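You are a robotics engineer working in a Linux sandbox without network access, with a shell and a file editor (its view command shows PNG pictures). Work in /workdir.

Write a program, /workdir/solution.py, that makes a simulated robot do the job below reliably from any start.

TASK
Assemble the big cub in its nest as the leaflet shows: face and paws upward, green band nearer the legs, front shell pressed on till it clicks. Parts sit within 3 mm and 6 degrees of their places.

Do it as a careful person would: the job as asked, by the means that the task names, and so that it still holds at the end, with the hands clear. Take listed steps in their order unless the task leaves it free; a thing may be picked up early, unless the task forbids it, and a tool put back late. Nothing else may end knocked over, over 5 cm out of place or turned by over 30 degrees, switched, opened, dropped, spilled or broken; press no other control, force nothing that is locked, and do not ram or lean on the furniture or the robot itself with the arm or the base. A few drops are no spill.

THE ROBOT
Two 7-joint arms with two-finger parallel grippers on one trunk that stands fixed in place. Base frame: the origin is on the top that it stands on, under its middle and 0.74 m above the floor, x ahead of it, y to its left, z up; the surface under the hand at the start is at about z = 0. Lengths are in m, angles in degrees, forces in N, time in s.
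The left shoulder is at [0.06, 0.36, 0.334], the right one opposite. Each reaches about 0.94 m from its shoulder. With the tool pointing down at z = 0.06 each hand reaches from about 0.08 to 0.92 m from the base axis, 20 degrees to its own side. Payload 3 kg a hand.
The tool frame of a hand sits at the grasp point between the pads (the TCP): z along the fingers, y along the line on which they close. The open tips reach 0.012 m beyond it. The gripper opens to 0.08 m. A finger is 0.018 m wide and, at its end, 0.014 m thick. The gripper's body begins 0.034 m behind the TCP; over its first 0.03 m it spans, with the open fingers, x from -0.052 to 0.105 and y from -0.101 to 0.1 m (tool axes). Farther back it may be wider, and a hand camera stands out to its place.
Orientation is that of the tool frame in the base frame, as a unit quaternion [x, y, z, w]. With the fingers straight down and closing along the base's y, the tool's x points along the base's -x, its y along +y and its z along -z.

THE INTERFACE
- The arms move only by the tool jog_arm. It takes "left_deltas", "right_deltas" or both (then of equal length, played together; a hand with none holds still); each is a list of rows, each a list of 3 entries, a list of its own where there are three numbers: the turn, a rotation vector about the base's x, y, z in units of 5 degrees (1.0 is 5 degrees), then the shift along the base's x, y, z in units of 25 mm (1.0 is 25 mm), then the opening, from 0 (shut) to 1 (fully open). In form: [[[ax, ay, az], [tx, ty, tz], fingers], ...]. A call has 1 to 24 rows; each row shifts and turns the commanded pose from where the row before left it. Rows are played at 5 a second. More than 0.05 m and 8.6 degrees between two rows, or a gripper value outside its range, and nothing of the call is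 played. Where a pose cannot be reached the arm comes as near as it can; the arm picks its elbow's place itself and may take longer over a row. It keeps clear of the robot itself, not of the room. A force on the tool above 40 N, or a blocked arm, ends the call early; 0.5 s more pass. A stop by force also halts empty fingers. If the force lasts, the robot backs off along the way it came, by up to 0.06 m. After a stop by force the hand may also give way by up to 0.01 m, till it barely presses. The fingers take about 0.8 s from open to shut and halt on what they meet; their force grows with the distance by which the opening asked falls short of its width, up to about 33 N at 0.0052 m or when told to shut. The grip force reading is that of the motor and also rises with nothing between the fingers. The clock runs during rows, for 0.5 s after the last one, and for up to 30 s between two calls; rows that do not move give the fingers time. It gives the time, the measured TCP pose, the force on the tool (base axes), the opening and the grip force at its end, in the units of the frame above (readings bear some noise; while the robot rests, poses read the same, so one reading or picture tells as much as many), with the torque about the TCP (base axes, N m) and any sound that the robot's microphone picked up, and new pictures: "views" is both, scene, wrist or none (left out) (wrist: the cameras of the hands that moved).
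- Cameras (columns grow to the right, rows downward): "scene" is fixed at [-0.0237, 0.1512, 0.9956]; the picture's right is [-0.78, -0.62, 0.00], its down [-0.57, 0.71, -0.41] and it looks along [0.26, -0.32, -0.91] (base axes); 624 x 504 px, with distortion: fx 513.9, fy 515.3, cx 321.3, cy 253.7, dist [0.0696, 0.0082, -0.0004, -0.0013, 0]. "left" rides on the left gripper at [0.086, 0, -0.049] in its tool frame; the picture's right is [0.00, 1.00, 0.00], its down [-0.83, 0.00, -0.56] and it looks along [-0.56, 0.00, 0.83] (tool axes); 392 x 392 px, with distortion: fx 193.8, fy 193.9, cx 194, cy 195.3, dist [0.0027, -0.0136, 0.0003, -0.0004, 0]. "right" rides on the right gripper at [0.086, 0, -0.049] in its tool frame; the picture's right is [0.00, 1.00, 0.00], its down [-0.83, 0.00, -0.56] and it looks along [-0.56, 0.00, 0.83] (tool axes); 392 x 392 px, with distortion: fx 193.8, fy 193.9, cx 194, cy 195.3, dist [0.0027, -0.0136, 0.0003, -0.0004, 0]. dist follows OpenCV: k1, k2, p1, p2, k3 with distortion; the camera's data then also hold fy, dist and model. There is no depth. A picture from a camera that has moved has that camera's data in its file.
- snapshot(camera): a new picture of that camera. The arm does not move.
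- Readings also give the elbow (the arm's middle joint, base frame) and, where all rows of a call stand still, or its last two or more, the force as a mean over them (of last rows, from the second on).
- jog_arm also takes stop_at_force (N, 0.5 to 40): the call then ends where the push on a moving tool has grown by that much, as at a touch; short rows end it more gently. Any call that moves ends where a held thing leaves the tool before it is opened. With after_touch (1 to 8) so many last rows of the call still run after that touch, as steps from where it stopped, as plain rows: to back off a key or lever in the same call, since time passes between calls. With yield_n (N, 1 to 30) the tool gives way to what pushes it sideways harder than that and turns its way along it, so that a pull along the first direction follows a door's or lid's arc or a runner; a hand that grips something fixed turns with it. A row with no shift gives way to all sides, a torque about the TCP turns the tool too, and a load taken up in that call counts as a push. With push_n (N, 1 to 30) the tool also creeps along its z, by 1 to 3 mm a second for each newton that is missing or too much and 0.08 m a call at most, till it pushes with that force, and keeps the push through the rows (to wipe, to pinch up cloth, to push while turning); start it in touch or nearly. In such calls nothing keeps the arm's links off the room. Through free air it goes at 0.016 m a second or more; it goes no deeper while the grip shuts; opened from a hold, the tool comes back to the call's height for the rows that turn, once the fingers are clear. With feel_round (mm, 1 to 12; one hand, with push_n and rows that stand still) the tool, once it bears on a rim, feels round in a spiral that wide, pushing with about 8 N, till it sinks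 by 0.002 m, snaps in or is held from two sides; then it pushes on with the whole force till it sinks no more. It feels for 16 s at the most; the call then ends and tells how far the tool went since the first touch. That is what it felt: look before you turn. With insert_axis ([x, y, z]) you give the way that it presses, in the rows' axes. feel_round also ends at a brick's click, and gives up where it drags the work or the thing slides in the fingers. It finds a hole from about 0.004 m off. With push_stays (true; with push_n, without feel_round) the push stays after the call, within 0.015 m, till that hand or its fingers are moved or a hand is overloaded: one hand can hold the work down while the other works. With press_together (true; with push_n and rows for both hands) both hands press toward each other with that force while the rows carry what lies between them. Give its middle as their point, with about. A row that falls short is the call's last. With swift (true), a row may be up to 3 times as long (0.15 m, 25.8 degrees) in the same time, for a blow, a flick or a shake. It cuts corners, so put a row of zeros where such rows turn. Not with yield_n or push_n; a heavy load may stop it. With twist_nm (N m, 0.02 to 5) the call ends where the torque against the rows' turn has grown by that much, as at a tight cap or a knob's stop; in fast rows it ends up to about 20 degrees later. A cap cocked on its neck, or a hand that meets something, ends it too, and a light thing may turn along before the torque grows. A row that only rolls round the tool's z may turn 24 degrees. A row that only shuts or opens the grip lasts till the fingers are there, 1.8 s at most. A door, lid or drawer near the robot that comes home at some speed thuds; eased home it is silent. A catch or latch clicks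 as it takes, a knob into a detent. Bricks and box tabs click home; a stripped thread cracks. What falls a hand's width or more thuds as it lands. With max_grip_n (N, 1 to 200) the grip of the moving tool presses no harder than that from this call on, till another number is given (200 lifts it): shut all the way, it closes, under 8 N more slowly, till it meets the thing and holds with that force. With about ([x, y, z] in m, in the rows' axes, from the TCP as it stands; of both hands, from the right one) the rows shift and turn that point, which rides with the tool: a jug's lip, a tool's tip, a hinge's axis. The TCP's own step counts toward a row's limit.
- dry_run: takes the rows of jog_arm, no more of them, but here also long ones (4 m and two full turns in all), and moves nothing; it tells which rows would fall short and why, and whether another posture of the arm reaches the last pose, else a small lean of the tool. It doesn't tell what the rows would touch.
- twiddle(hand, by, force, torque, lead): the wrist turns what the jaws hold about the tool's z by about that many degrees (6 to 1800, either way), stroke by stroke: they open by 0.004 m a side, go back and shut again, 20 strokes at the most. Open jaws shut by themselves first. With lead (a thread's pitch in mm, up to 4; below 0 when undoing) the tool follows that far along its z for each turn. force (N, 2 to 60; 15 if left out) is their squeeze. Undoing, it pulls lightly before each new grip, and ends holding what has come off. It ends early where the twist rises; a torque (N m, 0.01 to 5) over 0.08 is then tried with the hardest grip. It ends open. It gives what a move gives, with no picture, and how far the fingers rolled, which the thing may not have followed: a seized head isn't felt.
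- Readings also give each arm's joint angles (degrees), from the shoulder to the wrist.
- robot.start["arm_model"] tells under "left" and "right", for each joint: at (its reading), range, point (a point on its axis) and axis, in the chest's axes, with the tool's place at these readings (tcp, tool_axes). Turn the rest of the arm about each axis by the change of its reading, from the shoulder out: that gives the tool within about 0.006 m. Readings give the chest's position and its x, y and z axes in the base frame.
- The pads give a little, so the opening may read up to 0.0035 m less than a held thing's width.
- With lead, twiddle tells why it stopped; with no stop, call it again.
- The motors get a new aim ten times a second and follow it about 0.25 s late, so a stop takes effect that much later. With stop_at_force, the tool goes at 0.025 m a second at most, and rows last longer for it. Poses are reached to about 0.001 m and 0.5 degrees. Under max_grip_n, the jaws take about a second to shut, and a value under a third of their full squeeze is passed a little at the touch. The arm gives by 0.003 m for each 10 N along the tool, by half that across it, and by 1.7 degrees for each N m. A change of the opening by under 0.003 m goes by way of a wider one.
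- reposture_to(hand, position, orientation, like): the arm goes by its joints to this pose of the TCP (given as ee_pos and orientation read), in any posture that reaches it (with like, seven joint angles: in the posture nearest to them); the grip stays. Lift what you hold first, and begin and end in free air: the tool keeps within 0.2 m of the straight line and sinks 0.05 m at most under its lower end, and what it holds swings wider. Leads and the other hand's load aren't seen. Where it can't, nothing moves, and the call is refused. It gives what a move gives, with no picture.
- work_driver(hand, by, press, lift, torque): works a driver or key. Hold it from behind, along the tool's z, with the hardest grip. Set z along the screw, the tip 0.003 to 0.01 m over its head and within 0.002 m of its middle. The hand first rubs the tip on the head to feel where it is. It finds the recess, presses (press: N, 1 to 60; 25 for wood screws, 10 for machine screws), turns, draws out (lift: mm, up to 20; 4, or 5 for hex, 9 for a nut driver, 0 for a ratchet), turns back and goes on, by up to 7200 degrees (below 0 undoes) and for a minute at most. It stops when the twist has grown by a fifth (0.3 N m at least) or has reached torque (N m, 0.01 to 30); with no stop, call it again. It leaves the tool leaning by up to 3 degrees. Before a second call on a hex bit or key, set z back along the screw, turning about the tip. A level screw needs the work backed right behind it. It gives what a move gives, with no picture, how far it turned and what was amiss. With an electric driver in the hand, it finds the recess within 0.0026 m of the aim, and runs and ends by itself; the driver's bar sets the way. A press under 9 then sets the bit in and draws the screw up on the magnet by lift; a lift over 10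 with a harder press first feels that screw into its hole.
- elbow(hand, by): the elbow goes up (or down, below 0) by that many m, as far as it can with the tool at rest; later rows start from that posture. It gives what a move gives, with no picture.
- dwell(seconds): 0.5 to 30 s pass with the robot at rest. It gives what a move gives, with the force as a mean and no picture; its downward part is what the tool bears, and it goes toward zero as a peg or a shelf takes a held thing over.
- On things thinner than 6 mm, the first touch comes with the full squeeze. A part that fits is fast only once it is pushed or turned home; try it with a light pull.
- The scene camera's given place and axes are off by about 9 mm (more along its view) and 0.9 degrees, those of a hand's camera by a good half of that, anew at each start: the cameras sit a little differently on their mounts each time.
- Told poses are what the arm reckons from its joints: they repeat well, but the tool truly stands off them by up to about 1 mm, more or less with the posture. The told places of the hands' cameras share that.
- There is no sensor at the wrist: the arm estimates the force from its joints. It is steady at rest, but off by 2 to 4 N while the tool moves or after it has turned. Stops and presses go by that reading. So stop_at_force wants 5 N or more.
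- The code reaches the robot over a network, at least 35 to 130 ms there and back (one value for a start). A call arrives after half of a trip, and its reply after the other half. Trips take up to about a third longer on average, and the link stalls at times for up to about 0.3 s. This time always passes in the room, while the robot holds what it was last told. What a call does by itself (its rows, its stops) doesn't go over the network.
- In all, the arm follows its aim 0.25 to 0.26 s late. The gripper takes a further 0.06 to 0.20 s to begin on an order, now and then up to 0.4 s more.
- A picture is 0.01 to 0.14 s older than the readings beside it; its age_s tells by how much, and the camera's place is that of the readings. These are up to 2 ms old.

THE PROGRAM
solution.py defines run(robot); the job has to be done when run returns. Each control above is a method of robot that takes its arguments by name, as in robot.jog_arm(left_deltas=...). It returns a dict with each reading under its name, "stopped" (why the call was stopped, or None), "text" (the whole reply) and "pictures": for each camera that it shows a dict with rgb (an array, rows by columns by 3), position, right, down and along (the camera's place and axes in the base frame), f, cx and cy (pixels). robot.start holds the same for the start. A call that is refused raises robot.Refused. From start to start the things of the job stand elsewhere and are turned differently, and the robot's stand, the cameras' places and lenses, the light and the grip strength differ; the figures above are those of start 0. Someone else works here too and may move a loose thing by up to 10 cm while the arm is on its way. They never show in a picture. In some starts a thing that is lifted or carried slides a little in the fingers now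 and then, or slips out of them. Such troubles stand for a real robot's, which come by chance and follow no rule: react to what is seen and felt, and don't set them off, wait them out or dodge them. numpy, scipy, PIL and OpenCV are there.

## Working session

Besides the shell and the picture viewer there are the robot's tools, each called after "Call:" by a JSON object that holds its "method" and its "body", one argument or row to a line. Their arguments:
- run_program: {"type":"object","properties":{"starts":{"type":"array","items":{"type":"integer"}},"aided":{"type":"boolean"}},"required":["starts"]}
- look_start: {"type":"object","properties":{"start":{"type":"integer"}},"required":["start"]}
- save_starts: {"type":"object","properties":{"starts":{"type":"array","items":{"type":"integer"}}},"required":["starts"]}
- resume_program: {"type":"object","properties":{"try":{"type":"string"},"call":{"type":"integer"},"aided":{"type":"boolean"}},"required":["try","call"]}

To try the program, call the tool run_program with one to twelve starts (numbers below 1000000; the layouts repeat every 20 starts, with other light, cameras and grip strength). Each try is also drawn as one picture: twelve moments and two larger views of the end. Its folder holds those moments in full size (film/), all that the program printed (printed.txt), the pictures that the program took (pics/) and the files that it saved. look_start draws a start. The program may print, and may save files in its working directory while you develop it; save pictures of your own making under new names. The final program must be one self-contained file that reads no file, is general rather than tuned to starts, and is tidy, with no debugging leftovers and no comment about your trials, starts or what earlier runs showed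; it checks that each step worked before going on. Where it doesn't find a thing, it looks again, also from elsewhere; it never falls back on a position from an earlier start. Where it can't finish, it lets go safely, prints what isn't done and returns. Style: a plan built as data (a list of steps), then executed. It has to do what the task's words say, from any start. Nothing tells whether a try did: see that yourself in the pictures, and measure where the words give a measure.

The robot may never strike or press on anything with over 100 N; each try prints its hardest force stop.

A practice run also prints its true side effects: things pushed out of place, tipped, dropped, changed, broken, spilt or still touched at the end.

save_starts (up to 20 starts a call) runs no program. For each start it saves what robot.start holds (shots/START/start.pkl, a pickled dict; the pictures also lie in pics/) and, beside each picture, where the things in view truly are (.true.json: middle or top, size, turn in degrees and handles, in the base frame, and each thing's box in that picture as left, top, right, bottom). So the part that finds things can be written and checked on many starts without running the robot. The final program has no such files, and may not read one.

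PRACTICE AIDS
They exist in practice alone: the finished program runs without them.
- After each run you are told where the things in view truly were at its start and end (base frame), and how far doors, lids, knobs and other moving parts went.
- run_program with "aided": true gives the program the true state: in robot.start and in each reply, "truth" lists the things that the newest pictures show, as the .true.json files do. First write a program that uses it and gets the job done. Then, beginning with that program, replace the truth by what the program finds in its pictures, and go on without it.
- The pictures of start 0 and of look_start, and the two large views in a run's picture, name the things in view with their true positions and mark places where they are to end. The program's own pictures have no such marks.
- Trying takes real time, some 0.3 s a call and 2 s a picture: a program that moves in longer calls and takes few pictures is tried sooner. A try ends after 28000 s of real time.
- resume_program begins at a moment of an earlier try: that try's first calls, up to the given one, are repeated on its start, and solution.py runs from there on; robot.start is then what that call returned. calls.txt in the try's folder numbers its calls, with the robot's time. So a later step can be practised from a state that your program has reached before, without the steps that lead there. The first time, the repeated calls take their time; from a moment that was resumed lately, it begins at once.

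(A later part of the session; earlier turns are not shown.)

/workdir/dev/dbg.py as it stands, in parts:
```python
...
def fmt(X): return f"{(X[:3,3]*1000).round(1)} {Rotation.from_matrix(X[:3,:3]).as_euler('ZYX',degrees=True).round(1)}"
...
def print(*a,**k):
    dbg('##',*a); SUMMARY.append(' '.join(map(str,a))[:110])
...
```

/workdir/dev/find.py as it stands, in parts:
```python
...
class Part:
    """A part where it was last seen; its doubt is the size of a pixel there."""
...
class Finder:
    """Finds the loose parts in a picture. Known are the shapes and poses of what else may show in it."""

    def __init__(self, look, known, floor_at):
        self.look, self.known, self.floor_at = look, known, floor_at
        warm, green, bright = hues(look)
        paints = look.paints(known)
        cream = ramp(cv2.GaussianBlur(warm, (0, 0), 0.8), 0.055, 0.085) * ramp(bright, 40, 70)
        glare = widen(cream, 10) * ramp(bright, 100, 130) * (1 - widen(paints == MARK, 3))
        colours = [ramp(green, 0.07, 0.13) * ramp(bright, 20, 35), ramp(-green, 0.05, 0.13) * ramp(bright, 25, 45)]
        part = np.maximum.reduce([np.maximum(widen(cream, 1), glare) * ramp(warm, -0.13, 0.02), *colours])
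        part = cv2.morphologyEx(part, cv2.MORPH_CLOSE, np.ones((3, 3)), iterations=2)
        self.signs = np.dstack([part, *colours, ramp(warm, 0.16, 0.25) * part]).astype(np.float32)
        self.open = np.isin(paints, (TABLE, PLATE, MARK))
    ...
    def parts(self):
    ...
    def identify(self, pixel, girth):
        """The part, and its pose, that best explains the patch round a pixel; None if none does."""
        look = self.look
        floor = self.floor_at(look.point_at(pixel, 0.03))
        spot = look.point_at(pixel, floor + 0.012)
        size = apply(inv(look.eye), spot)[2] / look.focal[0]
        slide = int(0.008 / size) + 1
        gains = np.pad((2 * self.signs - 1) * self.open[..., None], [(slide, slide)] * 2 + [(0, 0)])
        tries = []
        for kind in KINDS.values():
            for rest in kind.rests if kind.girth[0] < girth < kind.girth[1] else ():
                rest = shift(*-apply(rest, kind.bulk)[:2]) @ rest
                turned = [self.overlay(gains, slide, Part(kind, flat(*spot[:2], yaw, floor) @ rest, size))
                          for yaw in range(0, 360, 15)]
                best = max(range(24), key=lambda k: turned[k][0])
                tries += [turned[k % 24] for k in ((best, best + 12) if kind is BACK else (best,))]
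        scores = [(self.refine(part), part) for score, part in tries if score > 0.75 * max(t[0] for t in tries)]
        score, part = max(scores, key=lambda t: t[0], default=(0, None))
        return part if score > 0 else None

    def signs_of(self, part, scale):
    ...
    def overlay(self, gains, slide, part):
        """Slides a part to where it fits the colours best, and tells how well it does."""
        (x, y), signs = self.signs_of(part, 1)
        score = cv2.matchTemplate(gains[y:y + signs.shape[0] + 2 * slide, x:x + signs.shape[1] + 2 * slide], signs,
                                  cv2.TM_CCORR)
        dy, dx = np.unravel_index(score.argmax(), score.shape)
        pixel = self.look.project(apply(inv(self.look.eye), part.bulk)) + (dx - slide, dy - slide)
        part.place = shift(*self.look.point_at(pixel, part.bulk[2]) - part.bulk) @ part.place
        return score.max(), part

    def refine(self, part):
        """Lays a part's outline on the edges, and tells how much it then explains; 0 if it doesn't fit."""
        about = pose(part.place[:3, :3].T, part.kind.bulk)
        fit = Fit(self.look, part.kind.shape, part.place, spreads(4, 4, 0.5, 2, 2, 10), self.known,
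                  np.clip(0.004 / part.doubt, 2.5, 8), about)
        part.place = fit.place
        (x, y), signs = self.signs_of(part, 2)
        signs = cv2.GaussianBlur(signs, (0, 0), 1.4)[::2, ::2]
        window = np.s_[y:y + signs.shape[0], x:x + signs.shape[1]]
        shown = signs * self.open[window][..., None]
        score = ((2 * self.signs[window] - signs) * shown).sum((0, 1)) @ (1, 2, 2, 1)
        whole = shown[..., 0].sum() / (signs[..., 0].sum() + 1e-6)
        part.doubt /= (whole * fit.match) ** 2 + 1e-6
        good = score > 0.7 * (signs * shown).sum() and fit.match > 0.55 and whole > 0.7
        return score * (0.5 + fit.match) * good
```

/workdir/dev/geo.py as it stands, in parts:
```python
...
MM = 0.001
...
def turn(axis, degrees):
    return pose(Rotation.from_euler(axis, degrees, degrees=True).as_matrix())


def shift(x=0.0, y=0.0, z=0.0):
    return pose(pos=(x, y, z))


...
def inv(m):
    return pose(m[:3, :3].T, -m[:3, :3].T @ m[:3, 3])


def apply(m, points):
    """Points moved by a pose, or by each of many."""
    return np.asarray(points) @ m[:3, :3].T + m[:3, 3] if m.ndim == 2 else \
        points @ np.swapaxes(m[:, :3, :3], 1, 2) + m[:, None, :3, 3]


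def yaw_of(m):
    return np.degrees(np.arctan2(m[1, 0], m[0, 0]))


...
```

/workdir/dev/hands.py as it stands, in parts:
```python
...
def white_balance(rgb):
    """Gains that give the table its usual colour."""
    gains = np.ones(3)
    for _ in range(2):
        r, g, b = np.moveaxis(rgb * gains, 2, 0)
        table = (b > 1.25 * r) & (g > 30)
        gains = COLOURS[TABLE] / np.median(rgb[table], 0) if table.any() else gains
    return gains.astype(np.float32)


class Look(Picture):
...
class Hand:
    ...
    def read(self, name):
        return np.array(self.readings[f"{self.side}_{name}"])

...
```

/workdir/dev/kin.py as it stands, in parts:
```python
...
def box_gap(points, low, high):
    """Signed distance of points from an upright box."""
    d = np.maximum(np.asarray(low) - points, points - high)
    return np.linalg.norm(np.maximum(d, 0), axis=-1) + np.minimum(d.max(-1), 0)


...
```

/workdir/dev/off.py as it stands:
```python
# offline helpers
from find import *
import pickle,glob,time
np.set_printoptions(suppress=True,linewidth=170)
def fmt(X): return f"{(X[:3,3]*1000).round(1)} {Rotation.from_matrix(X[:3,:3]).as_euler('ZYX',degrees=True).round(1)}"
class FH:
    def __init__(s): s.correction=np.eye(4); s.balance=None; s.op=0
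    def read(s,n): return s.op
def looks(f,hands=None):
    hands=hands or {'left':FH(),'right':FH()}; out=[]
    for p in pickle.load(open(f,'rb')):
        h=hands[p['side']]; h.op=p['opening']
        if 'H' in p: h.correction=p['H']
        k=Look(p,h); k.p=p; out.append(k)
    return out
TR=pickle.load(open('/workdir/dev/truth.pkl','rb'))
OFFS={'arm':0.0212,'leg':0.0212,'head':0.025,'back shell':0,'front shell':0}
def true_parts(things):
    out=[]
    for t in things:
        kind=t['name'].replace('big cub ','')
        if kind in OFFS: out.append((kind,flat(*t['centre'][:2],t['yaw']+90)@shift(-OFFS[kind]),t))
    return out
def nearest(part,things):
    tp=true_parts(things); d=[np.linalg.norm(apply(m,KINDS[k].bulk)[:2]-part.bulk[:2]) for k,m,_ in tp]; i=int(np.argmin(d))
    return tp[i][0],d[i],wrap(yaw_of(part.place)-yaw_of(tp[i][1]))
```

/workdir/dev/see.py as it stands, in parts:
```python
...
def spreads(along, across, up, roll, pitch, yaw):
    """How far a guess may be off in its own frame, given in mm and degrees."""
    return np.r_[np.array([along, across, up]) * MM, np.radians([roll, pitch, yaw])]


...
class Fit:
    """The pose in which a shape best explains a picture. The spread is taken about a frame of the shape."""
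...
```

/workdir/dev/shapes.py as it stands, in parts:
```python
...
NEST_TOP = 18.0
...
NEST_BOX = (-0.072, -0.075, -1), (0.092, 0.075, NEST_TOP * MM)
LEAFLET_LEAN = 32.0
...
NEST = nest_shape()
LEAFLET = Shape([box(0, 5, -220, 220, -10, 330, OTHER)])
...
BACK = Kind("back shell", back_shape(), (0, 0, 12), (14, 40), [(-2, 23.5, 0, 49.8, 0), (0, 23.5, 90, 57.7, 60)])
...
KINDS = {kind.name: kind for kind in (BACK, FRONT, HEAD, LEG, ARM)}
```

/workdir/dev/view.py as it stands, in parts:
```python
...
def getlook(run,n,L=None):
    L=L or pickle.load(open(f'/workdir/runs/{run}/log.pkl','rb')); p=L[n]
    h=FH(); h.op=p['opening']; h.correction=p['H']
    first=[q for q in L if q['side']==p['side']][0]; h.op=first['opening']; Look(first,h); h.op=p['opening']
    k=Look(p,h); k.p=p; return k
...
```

View /tmp/v.png

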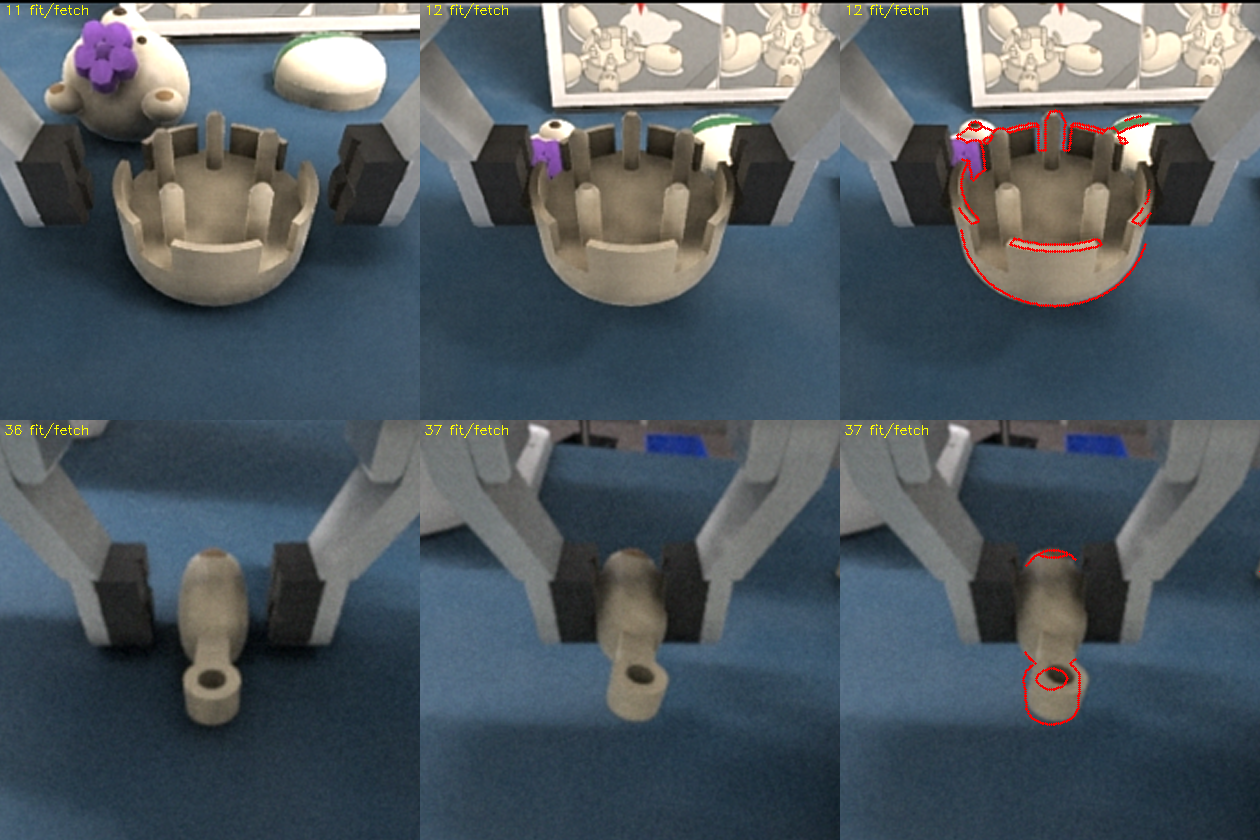

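```bash
cd /workdir/dev && python3 view.py 016_start10 43w 51w 45r 56r 57r 57
```

```text
(no output)
```

View /tmp/v.png

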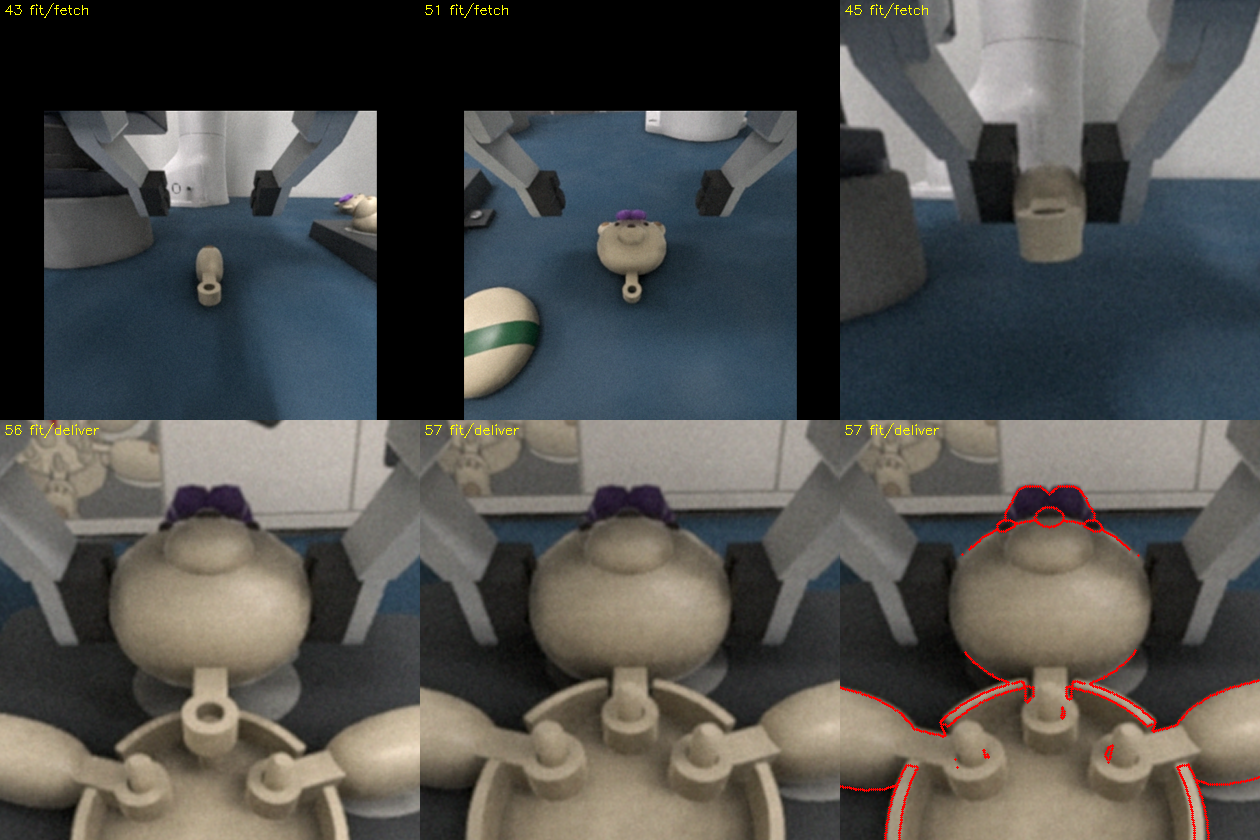

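```bash
cd /workdir/dev && cat > t5.py <<'EOF'
from view import *
import find
run=sys.argv[1]
def fixtures(p): return [(NEST,p['nest']),(LEAFLET,p['leaflet']@turn('y',LEAFLET_LEAN))]+[(KINDS[n.split()[-1] if n.split()[-1] in KINDS else n].shape,m) for n,m in p['fitted'].items()]
oi=Finder.identify; orf=Finder.refine
def ident(s,px,g):
    r=oi(s,px,g); print(' identify',px,round(g*1000,1),r and (r.kind.name,fmt(r.place))); return r
def ref(s,part):
    r=orf(s,part); print('   refine',part.kind.name,fmt(part.place),round(r),round(part.doubt*1000,2)); return r
Finder.identify=ident; Finder.refine=ref
of=find.Fit
class F2(of):
    def __init__(s,*a,**k): of.__init__(s,*a,**k); print('     m',round(s.match,2),round(s.seen))
find.Fit=F2
ims=[]
for n in sys.argv[2:]:
    k=getlook(run,int(n)); p=k.p; print('look',n)
    f=Finder(k,fixtures(p),lambda pt:NEST_TOP*MM*(box_gap(apply(inv(p['nest']),pt*(1,1,0)),*NEST_BOX)<0))
    ims.append(np.hstack([np.clip(k.rgb[:,:,::-1],0,255),np.dstack([f.signs[...,0],f.open*0.3,f.bare*0.5])*255]).astype(np.uint8))
    f.parts()
cv2.imwrite('/tmp/v.png',np.vstack(ims))
EOF
python3 t5.py 016_start10 43 51
```

```text
look 43
     m 0.25 218
   refine arm [112.4 -33.3  -0.8] [-90.   -0.3  -1.2] 0 8.03
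 identify (196, 205) 7.3 None
look 51
     m 0.36 271
   refine back shell [408.2 109.6  -0.4] [-75.   1.  -0.] 0 3.19
     m 0.37 268
   refine back shell [407.9 110.4  -0. ] [104.2  -2.1   0.6] 0 3.11
     m 0.5 346
   refine front shell [401.5 105.5  -1.2] [-164.9   -5.4    3. ] 0 1.65
 identify (391, 112) 24.7 None
     m 0.35 357
   refine back shell [349.3 201.   -0.8] [-0.6 -1.4  0.8] 0 5.08
     m 0.29 376
   refine back shell [349.5 201.   -0.3] [-179.7    3.    -1.8] 0 7.07
     m 0.37 284
   refine front shell [347.5 202.2   1.6] [-22.3  -9.9   1.4] 0 4.52
     m 0.49 399
   refine head [389.9 197.7   1.1] [176.1   1.6   0.8] 0 2.55
 identify (194, 231) 21.2 None
     m 0.3 344
   refine leg [428.9 117.3  -1.3] [163.5  -1.8   0. ] 0 5.31
     m 0.27 328
   refine arm [427.8 116.9  -2.4] [163.   -3.4   0.3] 0 6.42
 identify (325, 159) 6.3 None
     m 0.2 321
   refine leg [349.8 202.8   0.1] [-15.1   0.7  -1.9] 0 13.05
     m 0.16 264
   refine arm [349.9 198.4  -0. ] [-0.3  0.2  2.1] 0 19.51
 identify (194, 178) 5.8 None
```

```bash
cd /workdir && grep -v "nest \[\|locate_seat" runs/016_start10/out.txt | cut -c1-170 | tail -52; cd dev;  python3 view.py 016_start10 73 74 75 76r 77r 77w
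```

```text
 430.8 c290    truth [([0.403, 0.114, 0.043], 102.0, 0)]
 430.8 c290    fit gauge front shell [403.  114.6  34.3] [-168.1    0.1    0.2] moved [-0.1 -0.4 -0.2] [-0.3  0.1  0.2] m 0.97 seen 282
 430.8 c290    grasp [-3.4 -0.1 14.7] [-179.7    0.6    0.3]
 433.0 c291        rep r deliver [378.4  84.8  74.6] [54.4 -0.2  0.2] F [ 0.7  0.9 -1.8] op 0.049 [ 54  25   1 128   0  27   0]  
 436.6 c292        rep r deliver [288.  -20.8  71.7] [-178.1    0.3    0.3] F [ 1.1 -2.7 -0.2] op 0.049 [  54   11    2  154   -3   15 -123]  
 437.6 c293        jog r deliver [288.1 -20.7  71.8] [-178.2    0.3    0.3] F [ 1.5 -3.1 -0.2] op 0.049   
 437.6 c294 look 73 fit/deliver right
 437.6 c294    truth [([0.292, -0.02, 0.066], -88.0, 0)]
 437.6 c294    fit gauge front shell [291.8 -19.8  57.4] [ 1.7 -0.  -0.1] moved [-0. -0. -0.] [ 0.1 -0.3 -0. ] m 0.90 seen 284
 437.6 c294    grasp [-3.3 -0.1 14.7] [-179.8    0.3    0.3]
 440.9 c295        jog r deliver [286.5 -20.9  60.5] [-178.2    0.3    0.3] F [1.  0.  1.4] op 0.049   
 440.9 c296 look 74 fit/deliver right
 440.9 c296    truth [([0.291, -0.021, 0.055], -88.0, 0)]
 440.9 c296    fit gauge front shell [290.3 -20.1  46.3] [ 1.7 -0.1 -0.1] moved [0.1 0.  0.1] [-0.  -0.1  0. ] m 0.93 seen 260
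 440.9 c296    grasp [-3.4 -0.1 14.6] [-179.8    0.2    0.3]
 444.2 c297        jog r deliver [286.4 -20.9  54.1] [-178.2    0.3    0.3] F [ 1.4  1.5 -0.9] op 0.049   
 444.2 c298 look 75 fit/deliver right
 444.2 c298    truth [([0.291, -0.02, 0.049], -88.0, 0)]
 444.2 c298    fit gauge front shell [290.1 -20.   39.7] [ 1.7 -0.1 -0.1] moved [-0.1 -0.  -0.1] [ 0.  0. -0.] m 0.92 seen 258
 444.2 c298    grasp [-3.4 -0.1 14.7] [-179.8    0.3    0.3]
 447.4 c299        jog r lower [286.9 -20.1  53.4] [-178.2    0.3    0.3] F [ 0.3  0.9 -1.1] op 0.049   
 448.6 c300        jog r lower [286.8 -20.3  50.5] [-178.2    0.3    0.3] F [ 0.4  1.9 -1. ] op 0.049   
 449.8 c301        jog r lower [287.  -20.2  47.4] [-178.2    0.3    0.3] F [ 0.8  0.7 -0.7] op 0.049   
 450.9 c302        jog r lower [286.8 -20.2  45.9] [-178.3    0.3    0.5] F [-0.3  0.8  1.5] op 0.049   
 452.1 c303        jog r lower [286.5 -20.5  44.8] [-178.2    0.3    0.5] F [-1.1  0.7  0.9] op 0.049   snap
 453.3 c304        jog r lower [286.5 -20.5  44.7] [-178.2    0.3    0.5] F [-1.  -0.1  2.7] op 0.049   
 454.5 c305        jog r lower [286.5 -20.4  44.7] [-178.2    0.5    0.4] F [-1.8 -0.7  5.4] op 0.049   
 455.7 c306        jog r lower [286.5 -20.4  44.6] [-178.3    0.5    0.5] F [-2.5 -1.2  8.3] op 0.049   
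 455.7 c307 look 76 fit/deliver right
 455.7 c307    truth [([0.291, -0.02, 0.039], -88.0, 0)]
 455.7 c307    fit gauge front shell [291.1 -19.5  30.9] [ 1.8 -0.1  0.2] moved [ 1.  -0.3  0.5] [ 0.2 -0.   0.3] m 0.95 seen 251
 455.7 c307    grasp [-4.4  0.3 14.2] [-180.     0.2    0.6]
 458.1 c308        jog r release [286.4 -20.4  44.7] [-178.2    0.3    0.3] F [-0.5  0.6 -0.7] op 0.064   
 459.9 c309        jog r deliver [286.6 -20.5  76.2] [-178.2    0.3    0.3] F [-1.1 -0.6 -3. ] op 0.064   
 459.9 c310 look 77 fit/deliver right
 459.9 c310    fit inspect back shell [290.2 -19.6   9.6] [ 1.3  0.2 -0.2] moved [ 0.5  0.6 -0. ] [-0.4  0.1 -0.1] m 0.70 seen 51
 459.9 c310    fit inspect leg [273.1 -11.2  17.1] [152.7  -1.1  -0.1] moved [ 0.  -0.2  0.2] [-0.9 -0.4  0.3] m 0.88 seen 84
 459.9 c310    fit inspect leg [274.2 -30.3  17.5] [-146.6   -1.    -0.4] moved [-0.3 -0.2  0. ] [-0.6 -0.8 -0.2] m 0.90 seen 86
 459.9 c310    fit inspect arm [299.1 -33.3  17.4] [-68.7  -0.9  -0.7] moved [0.1 0.2 0.1] [-0.  -0.6 -0.8] m 0.92 seen 112
 459.9 c310    fit inspect head [309.2 -19.4  17.6] [ 2.1  0.2 -0.2] moved [0.4 0.3 0.4] [-0.4  0.5 -0.2] m 0.87 seen 530
 459.9 c310    fit inspect arm [298.8  -5.9  17.5] [70.9 -0.3  0.4] moved [ 0.6 -0.4 -0.2] [-0.2 -0.5  1. ] m 0.91 seen 125
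 459.9 c310    fit inspect front shell [289.7 -19.7  30.8] [ 2.5  0.1 -0.9] moved [0.  0.5 0.1] [ 0.8  0.  -0.9] m 0.91 seen 264
 464.9 c311        rep r go [ 419.6 -175.3  306.3] [89.7  1.8 -0.7] F [-0.6  1.  -3.2] op 0.064 [ 27 -23   1 147  -2  57 -61]  
 467.1 c312        rep r go [ 299.5 -359.8  500.4] [ 0.   0.  -0.1] F [-2.7  4.5 -4.3] op 0.064 [  0 -57   0 139   0  97   0]  
 467.1 c312 ## the cub is assembled
 467.1 c312 final back shell [ 0.4 -0.3  0. ] [ 1.6 -0.  -0. ]
 467.1 c312 final left leg [ 0.2  0.9 -0.5] [ 2.7 -1.1 -0.1]
 467.1 c312 final right leg [ 0.   1.  -0.1] [ 3.4 -1.  -0.4]
 467.1 c312 final right arm [ 0.1  0.8 -0.2] [ 1.3 -0.9 -0.7]
 467.1 c312 final head [1.  0.5 0. ] [ 2.1  0.2 -0.2]
 467.1 c312 final left arm [ 0.6 -0.3 -0. ] [ 0.8 -0.3  0.4]
 467.1 c312 final front shell [0.4 0.3 0.1] [ 2.5  0.  -0.9]
```

```bash
cd /workdir/dev && cp job.py job_v1.py && python3 - <<'EOF'
import re
s=open('find.py').read()
s=s.replace('''    """Finds the loose parts in a picture. Known are the shapes and poses of what else may show in it."""

    def __init__(self, look, known, floor_at):
        self.look, self.known, self.floor_at = look, known, floor_at
''','''    """Finds the loose parts in a picture. Known are the shapes and poses of what else may show in it."""

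    def __init__(self, look, known, floor_at, expected=()):
        self.look, self.known, self.floor_at, self.expected = look, known, floor_at, expected
''')
s=s.replace("slide = int(0.008 / size) + 1","slide = int(0.012 / size) + 1")
s=s.replace('''                best = max(range(24), key=lambda k: turned[k][0])
                tries += [turned[k % 24] for k in ((best, best + 12) if kind is BACK else (best,))]
        scores = [(self.refine(part), part) for score, part in tries if score > 0.75 * max(t[0] for t in tries)]
        score, part = max(scores, key=lambda t: t[0], default=(0, None))
''','''                best = max(range(24), key=lambda k: turned[k][0])
                tries += [turned[best], max((turned[(best + k) % 24] for k in range(11, 14)), key=lambda t: t[0])]
        tries = [part for score, part in tries if score > 0.75 * max(t[0] for t in tries)]
        tries += [Part(old.kind, old.place, size) for old in self.expected if np.linalg.norm(old.bulk - spot) < 0.025]
        score, part = max(((self.refine(part), part) for part in tries), key=lambda t: t[0], default=(0, None))
''')
s=s.replace('''        fit = Fit(self.look, part.kind.shape, part.place, spreads(4, 4, 0.5, 2, 2, 10), self.known,
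                  np.clip(0.004 / part.doubt, 2.5, 8), about)
        part.place = fit.place
''','''        for _ in range(2):
            fit = Fit(self.look, part.kind.shape, part.place, spreads(4, 4, 0.5, 2, 2, 10), self.known,
                      np.clip(0.004 / part.doubt, 2.5, 10), about)
            part.place = fit.place
            if not 0.35 < fit.match < 0.7:
                break
''')
open('find.py','w').write(s)
EOF
sed -i 's/\*NEST_BOX)<0))$/*NEST_BOX)<0),[Part(KINDS[n],m) for n,m in p["loose"]] if len(sys.argv[0]) and not __import__("os").environ.get("NOEXP") else [])/' t5.py; NOEXP=1 python3 t5.py 016_start10 43 51; cat t3.py
```

```text
look 43
     m 0.25 216
   refine arm [112.5 -33.5  -0.7] [-90.   -0.3  -1.2] 0 7.89
     m 0.66 172
     m 0.67 170
   refine arm [114.8 -81.5   5.1] [94.7  8.  -1.2] 1597 1.09
 identify (196, 205) 7.3 ('arm', '[114.8 -81.5   5.1] [94.7  8.  -1.2]')
look 51
     m 0.37 273
     m 0.41 268
   refine back shell [408.1 110.   -0.8] [-78.4   2.4   1. ] 0 2.49
     m 0.36 273
     m 0.38 282
   refine back shell [405.4 112.5  -0.3] [116.1  -8.    4.8] 0 2.82
     m 0.44 346
     m 0.51 346
   refine front shell [400.4 105.1  -2.1] [-165.6   -7.5    0.3] 0 1.57
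     m 0.3 312
   refine front shell [403.  108.6   0.5] [29.8 -3.7  0.3] 0 4.78
 identify (391, 112) 24.7 None
     m 0.35 357
   refine back shell [349.3 201.   -0.8] [-0.6 -1.4  0.8] 0 5.08
     m 0.35 364
     m 0.43 357
   refine back shell [348.4 201.6  -0.8] [-166.6    5.5   -5.4] 0 3.35
     m 0.31 329
   refine front shell [341.9 203.    1.1] [-3.4  4.4  0. ] 0 6.23
     m 0.49 399
     m 0.85 407
   refine head [389.  195.9   0. ] [172.7   0.3   0.2] 8151 0.85
 identify (194, 231) 21.2 ('head', '[389.  195.9   0. ] [172.7   0.3   0.2]')
     m 0.29 338
   refine leg [428.6 116.8  -2. ] [162.   -3.4  -1.2] 0 5.76
     m 0.29 331
   refine arm [427.6 116.5  -2.8] [163.   -3.7   1.2] 0 5.64
 identify (325, 159) 6.3 None
from off import *
import sys
for f in sorted(glob.glob('../runs/01[45]_start*/log.pkl')):
    n=int(f.split('start')[1].split('/')[0]); ks=looks(f)
    L=find_leaflet(ks); known=[(LEAFLET,L@turn('y',32))]
    N=[x for x in map(find_nest,ks) if x is not None]; known+=[(NEST,level(x)) for x in N[:1]]
    print(n,len(N),end=': ')
    for k in ks:
        t=time.time(); ps=Finder(k,known,lambda p:0).parts()
        for p in ps:
            kind,d,dy=nearest(p,k.p['truth'])
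            bad=kind!=p.kind.name or d>0.025 or abs(dy)>10
            print(('!!' if bad else '')+p.kind.name[:4]+(f'[{kind[:4]} {d*1000:.0f} {dy:.0f} {p.doubt*1000:.1f}]' if bad else ''),end=' ')
        print(round(time.time()-t,1),end=' | ')
    print()
```

```bash
cd /workdir/dev && python3 - <<'EOF'
s=open('find.py').read()
s=s.replace('''        for _ in range(2):
            fit = Fit(self.look, part.kind.shape, part.place, spreads(4, 4, 0.5, 2, 2, 10), self.known,
                      np.clip(0.004 / part.doubt, 2.5, 10), about)
            part.place = fit.place
            if not 0.35 < fit.match < 0.7:
                break
''','''        for _ in range(3):
            fit = Fit(self.look, part.kind.shape, part.place, spreads(4, 4, 0.4, 0.5, 0.5, 10), self.known,
                      np.clip(0.004 / part.doubt, 2.5, 10), about)
            step = (apply(fit.place, part.kind.bulk) - part.bulk) * (1, 1, 0)
            spin = turn("z", yaw_of(fit.place @ inv(part.place)))
            part.place = shift(*part.bulk + step) @ spin @ shift(*-part.bulk) @ part.place
            if not 0.3 < fit.match < 0.8 or np.linalg.norm(step) < 0.5 * part.doubt:
                break
        part.place = fit.place
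''')
open('find.py','w').write(s)
EOF
NOEXP=1 python3 t5.py 016_start10 43 51 | grep -v "^     m"; time python3 t3.py
```

```text
look 43
   refine arm [112.7 -33.6  -0.5] [-90.1  -0.3  -0.1] 0 10.65
   refine arm [113.8 -73.2   0.1] [94.5  0.6 -0. ] 0 4.46
 identify (196, 205) 7.3 None
look 51
   refine back shell [408.3 109.6  -0.1] [-75.4   0.2   0. ] 0 3.15
   refine back shell [408.2 110.   -0.2] [118.   -0.1   0. ] 0 5.06
   refine front shell [402.1 107.1  -0.8] [-166.7   -1.5    0.2] 0 2.82
   refine front shell [402.1 107.5   0.1] [30.4 -0.2  0. ] 0 3.91
 identify (391, 112) 24.7 None
   refine back shell [348.2 200.7  -0.7] [-0.4 -1.7 -0.2] 0 9.44
   refine back shell [348.3 200.1  -0.3] [-165.3    0.4   -0.5] 0 6.8
   refine front shell [342.9 202.9   0.7] [-0.5 -0.  -0. ] 0 9.14
   refine head [389.  195.9  -0.1] [172.7   0.2   0.1] 8210 0.84
 identify (194, 231) 21.2 ('head', '[389.  195.9  -0.1] [172.7   0.2   0.1]')
   refine leg [429.4 117.2  -0.4] [163.9  -0.3   0. ] 0 5.83
   refine arm [428.7 118.5  -0.1] [165.3   0.    0. ] 0 9.02
 identify (325, 159) 6.3 None
0 1: back fron arm 0.9 | head leg leg arm 1.5 | 
1 0: back fron head 1.0 | leg leg arm arm 0.7 | 
2 1: back fron head 2.8 | leg leg arm arm 1.3 | 
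3 1: back fron head 1.3 | leg leg arm arm 1.6 | 
4 0: back fron 1.0 | arm leg leg arm 1.8 | 
5 0: !!back[back 2 -177 3.6] head fron 1.2 | leg leg arm arm 0.8 | 
6 0: back head fron arm 1.1 | leg leg arm 0.5 | 
7 1: back fron head 0.8 | leg leg !!leg[arm 4 -0 3.4] 1.1 | 
8 1: back fron 0.8 | leg leg arm arm 1.3 | 
9 1: back head fron arm 1.2 | leg leg arm arm 0.9 | 
10 2: back head leg arm leg arm 2.1 | back fron head leg arm arm !!arm[leg 9 3 5.5] 2.3 | 
11 2: back fron head leg leg arm arm 1.7 | back head fron leg arm arm 1.7 | 
12 2: back fron head leg arm leg 1.9 | back fron leg arm arm 2.3 | 
13 2: back head fron arm leg leg arm 1.9 | back head fron leg arm leg arm 1.9 | 
15 2: !!back[back 2 -153 5.1] head fron leg arm arm 2.2 | back head fron arm leg leg arm 2.8 | 
16 2: back head fron leg arm leg arm 1.8 | back fron head leg leg arm arm 2.0 | 
17 2: back head fron leg leg arm arm 2.0 | back fron head leg leg arm arm 2.1 | 
18 2: back head fron leg leg arm arm 2.1 | back fron head leg leg arm arm 3.3 | 
real	1m33.207s
user	1m36.454s
sys	0m6.043s
```

View /tmp/v.png

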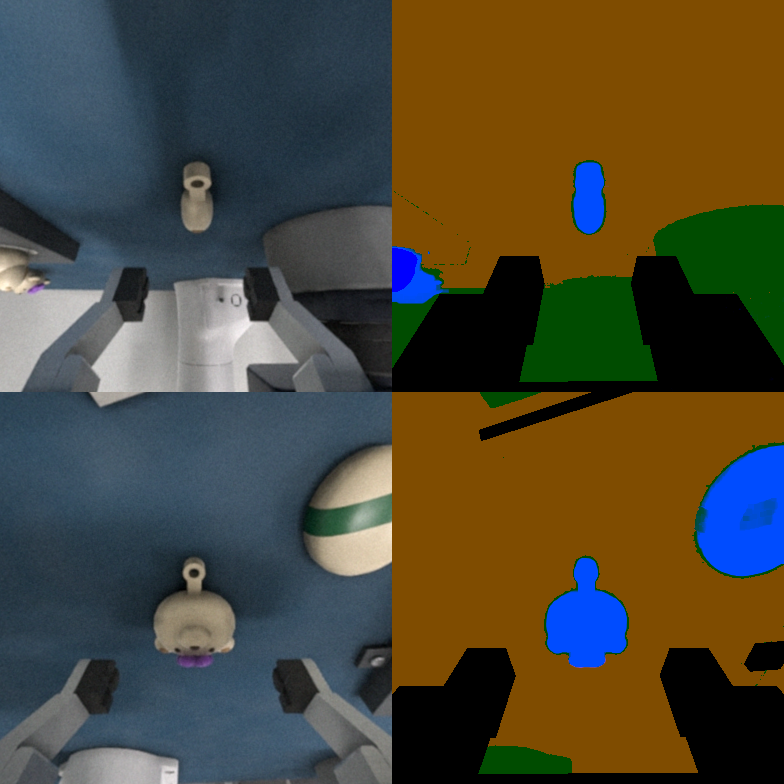

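```bash
cd /workdir/dev && python3 - <<'EOF'
s=open('find.py').read()
s=s.replace('''        tries = [part for score, part in tries if score > 0.75 * max(t[0] for t in tries)]
''','''        tries = [self.overlay(gains, slide, part)[1] for score, part in tries if score > 0.75 * max(t[0] for t in tries)]
''')
s=s.replace("dy, dx = np.unravel_index(score.argmax(), score.shape)\n        pixel","dy, dx = np.unravel_index(cv2.GaussianBlur(score, (0, 0), slide / 8).argmax(), score.shape)\n        pixel")
open('find.py','w').write(s)
EOF
cat >> t5.py <<'EOF'
EOF
sed -i 's/^    r=orf(s,part); print(.   refine.,/    a=fmt(part.place); r=orf(s,part); print("   refine",a,/' t5.py; NOEXP=1 python3 t5.py 016_start10 43  
```

```text
look 43
     m 0.26 219
   refine [113.2 -36.    0. ] [-90.   0.   0.] arm [112.5 -34.6  -0.3] [-89.7  -0.1  -0.1] 0 7.3
     m 0.92 213
   refine [113.2 -83.2  -0. ] [90.  0.  0.] arm [114.9 -81.4  -0.4] [95.  -0.9 -0.5] 2359 0.57
 identify (196, 205) 7.3 ('arm', '[114.9 -81.4  -0.4] [95.  -0.9 -0.5]')
```

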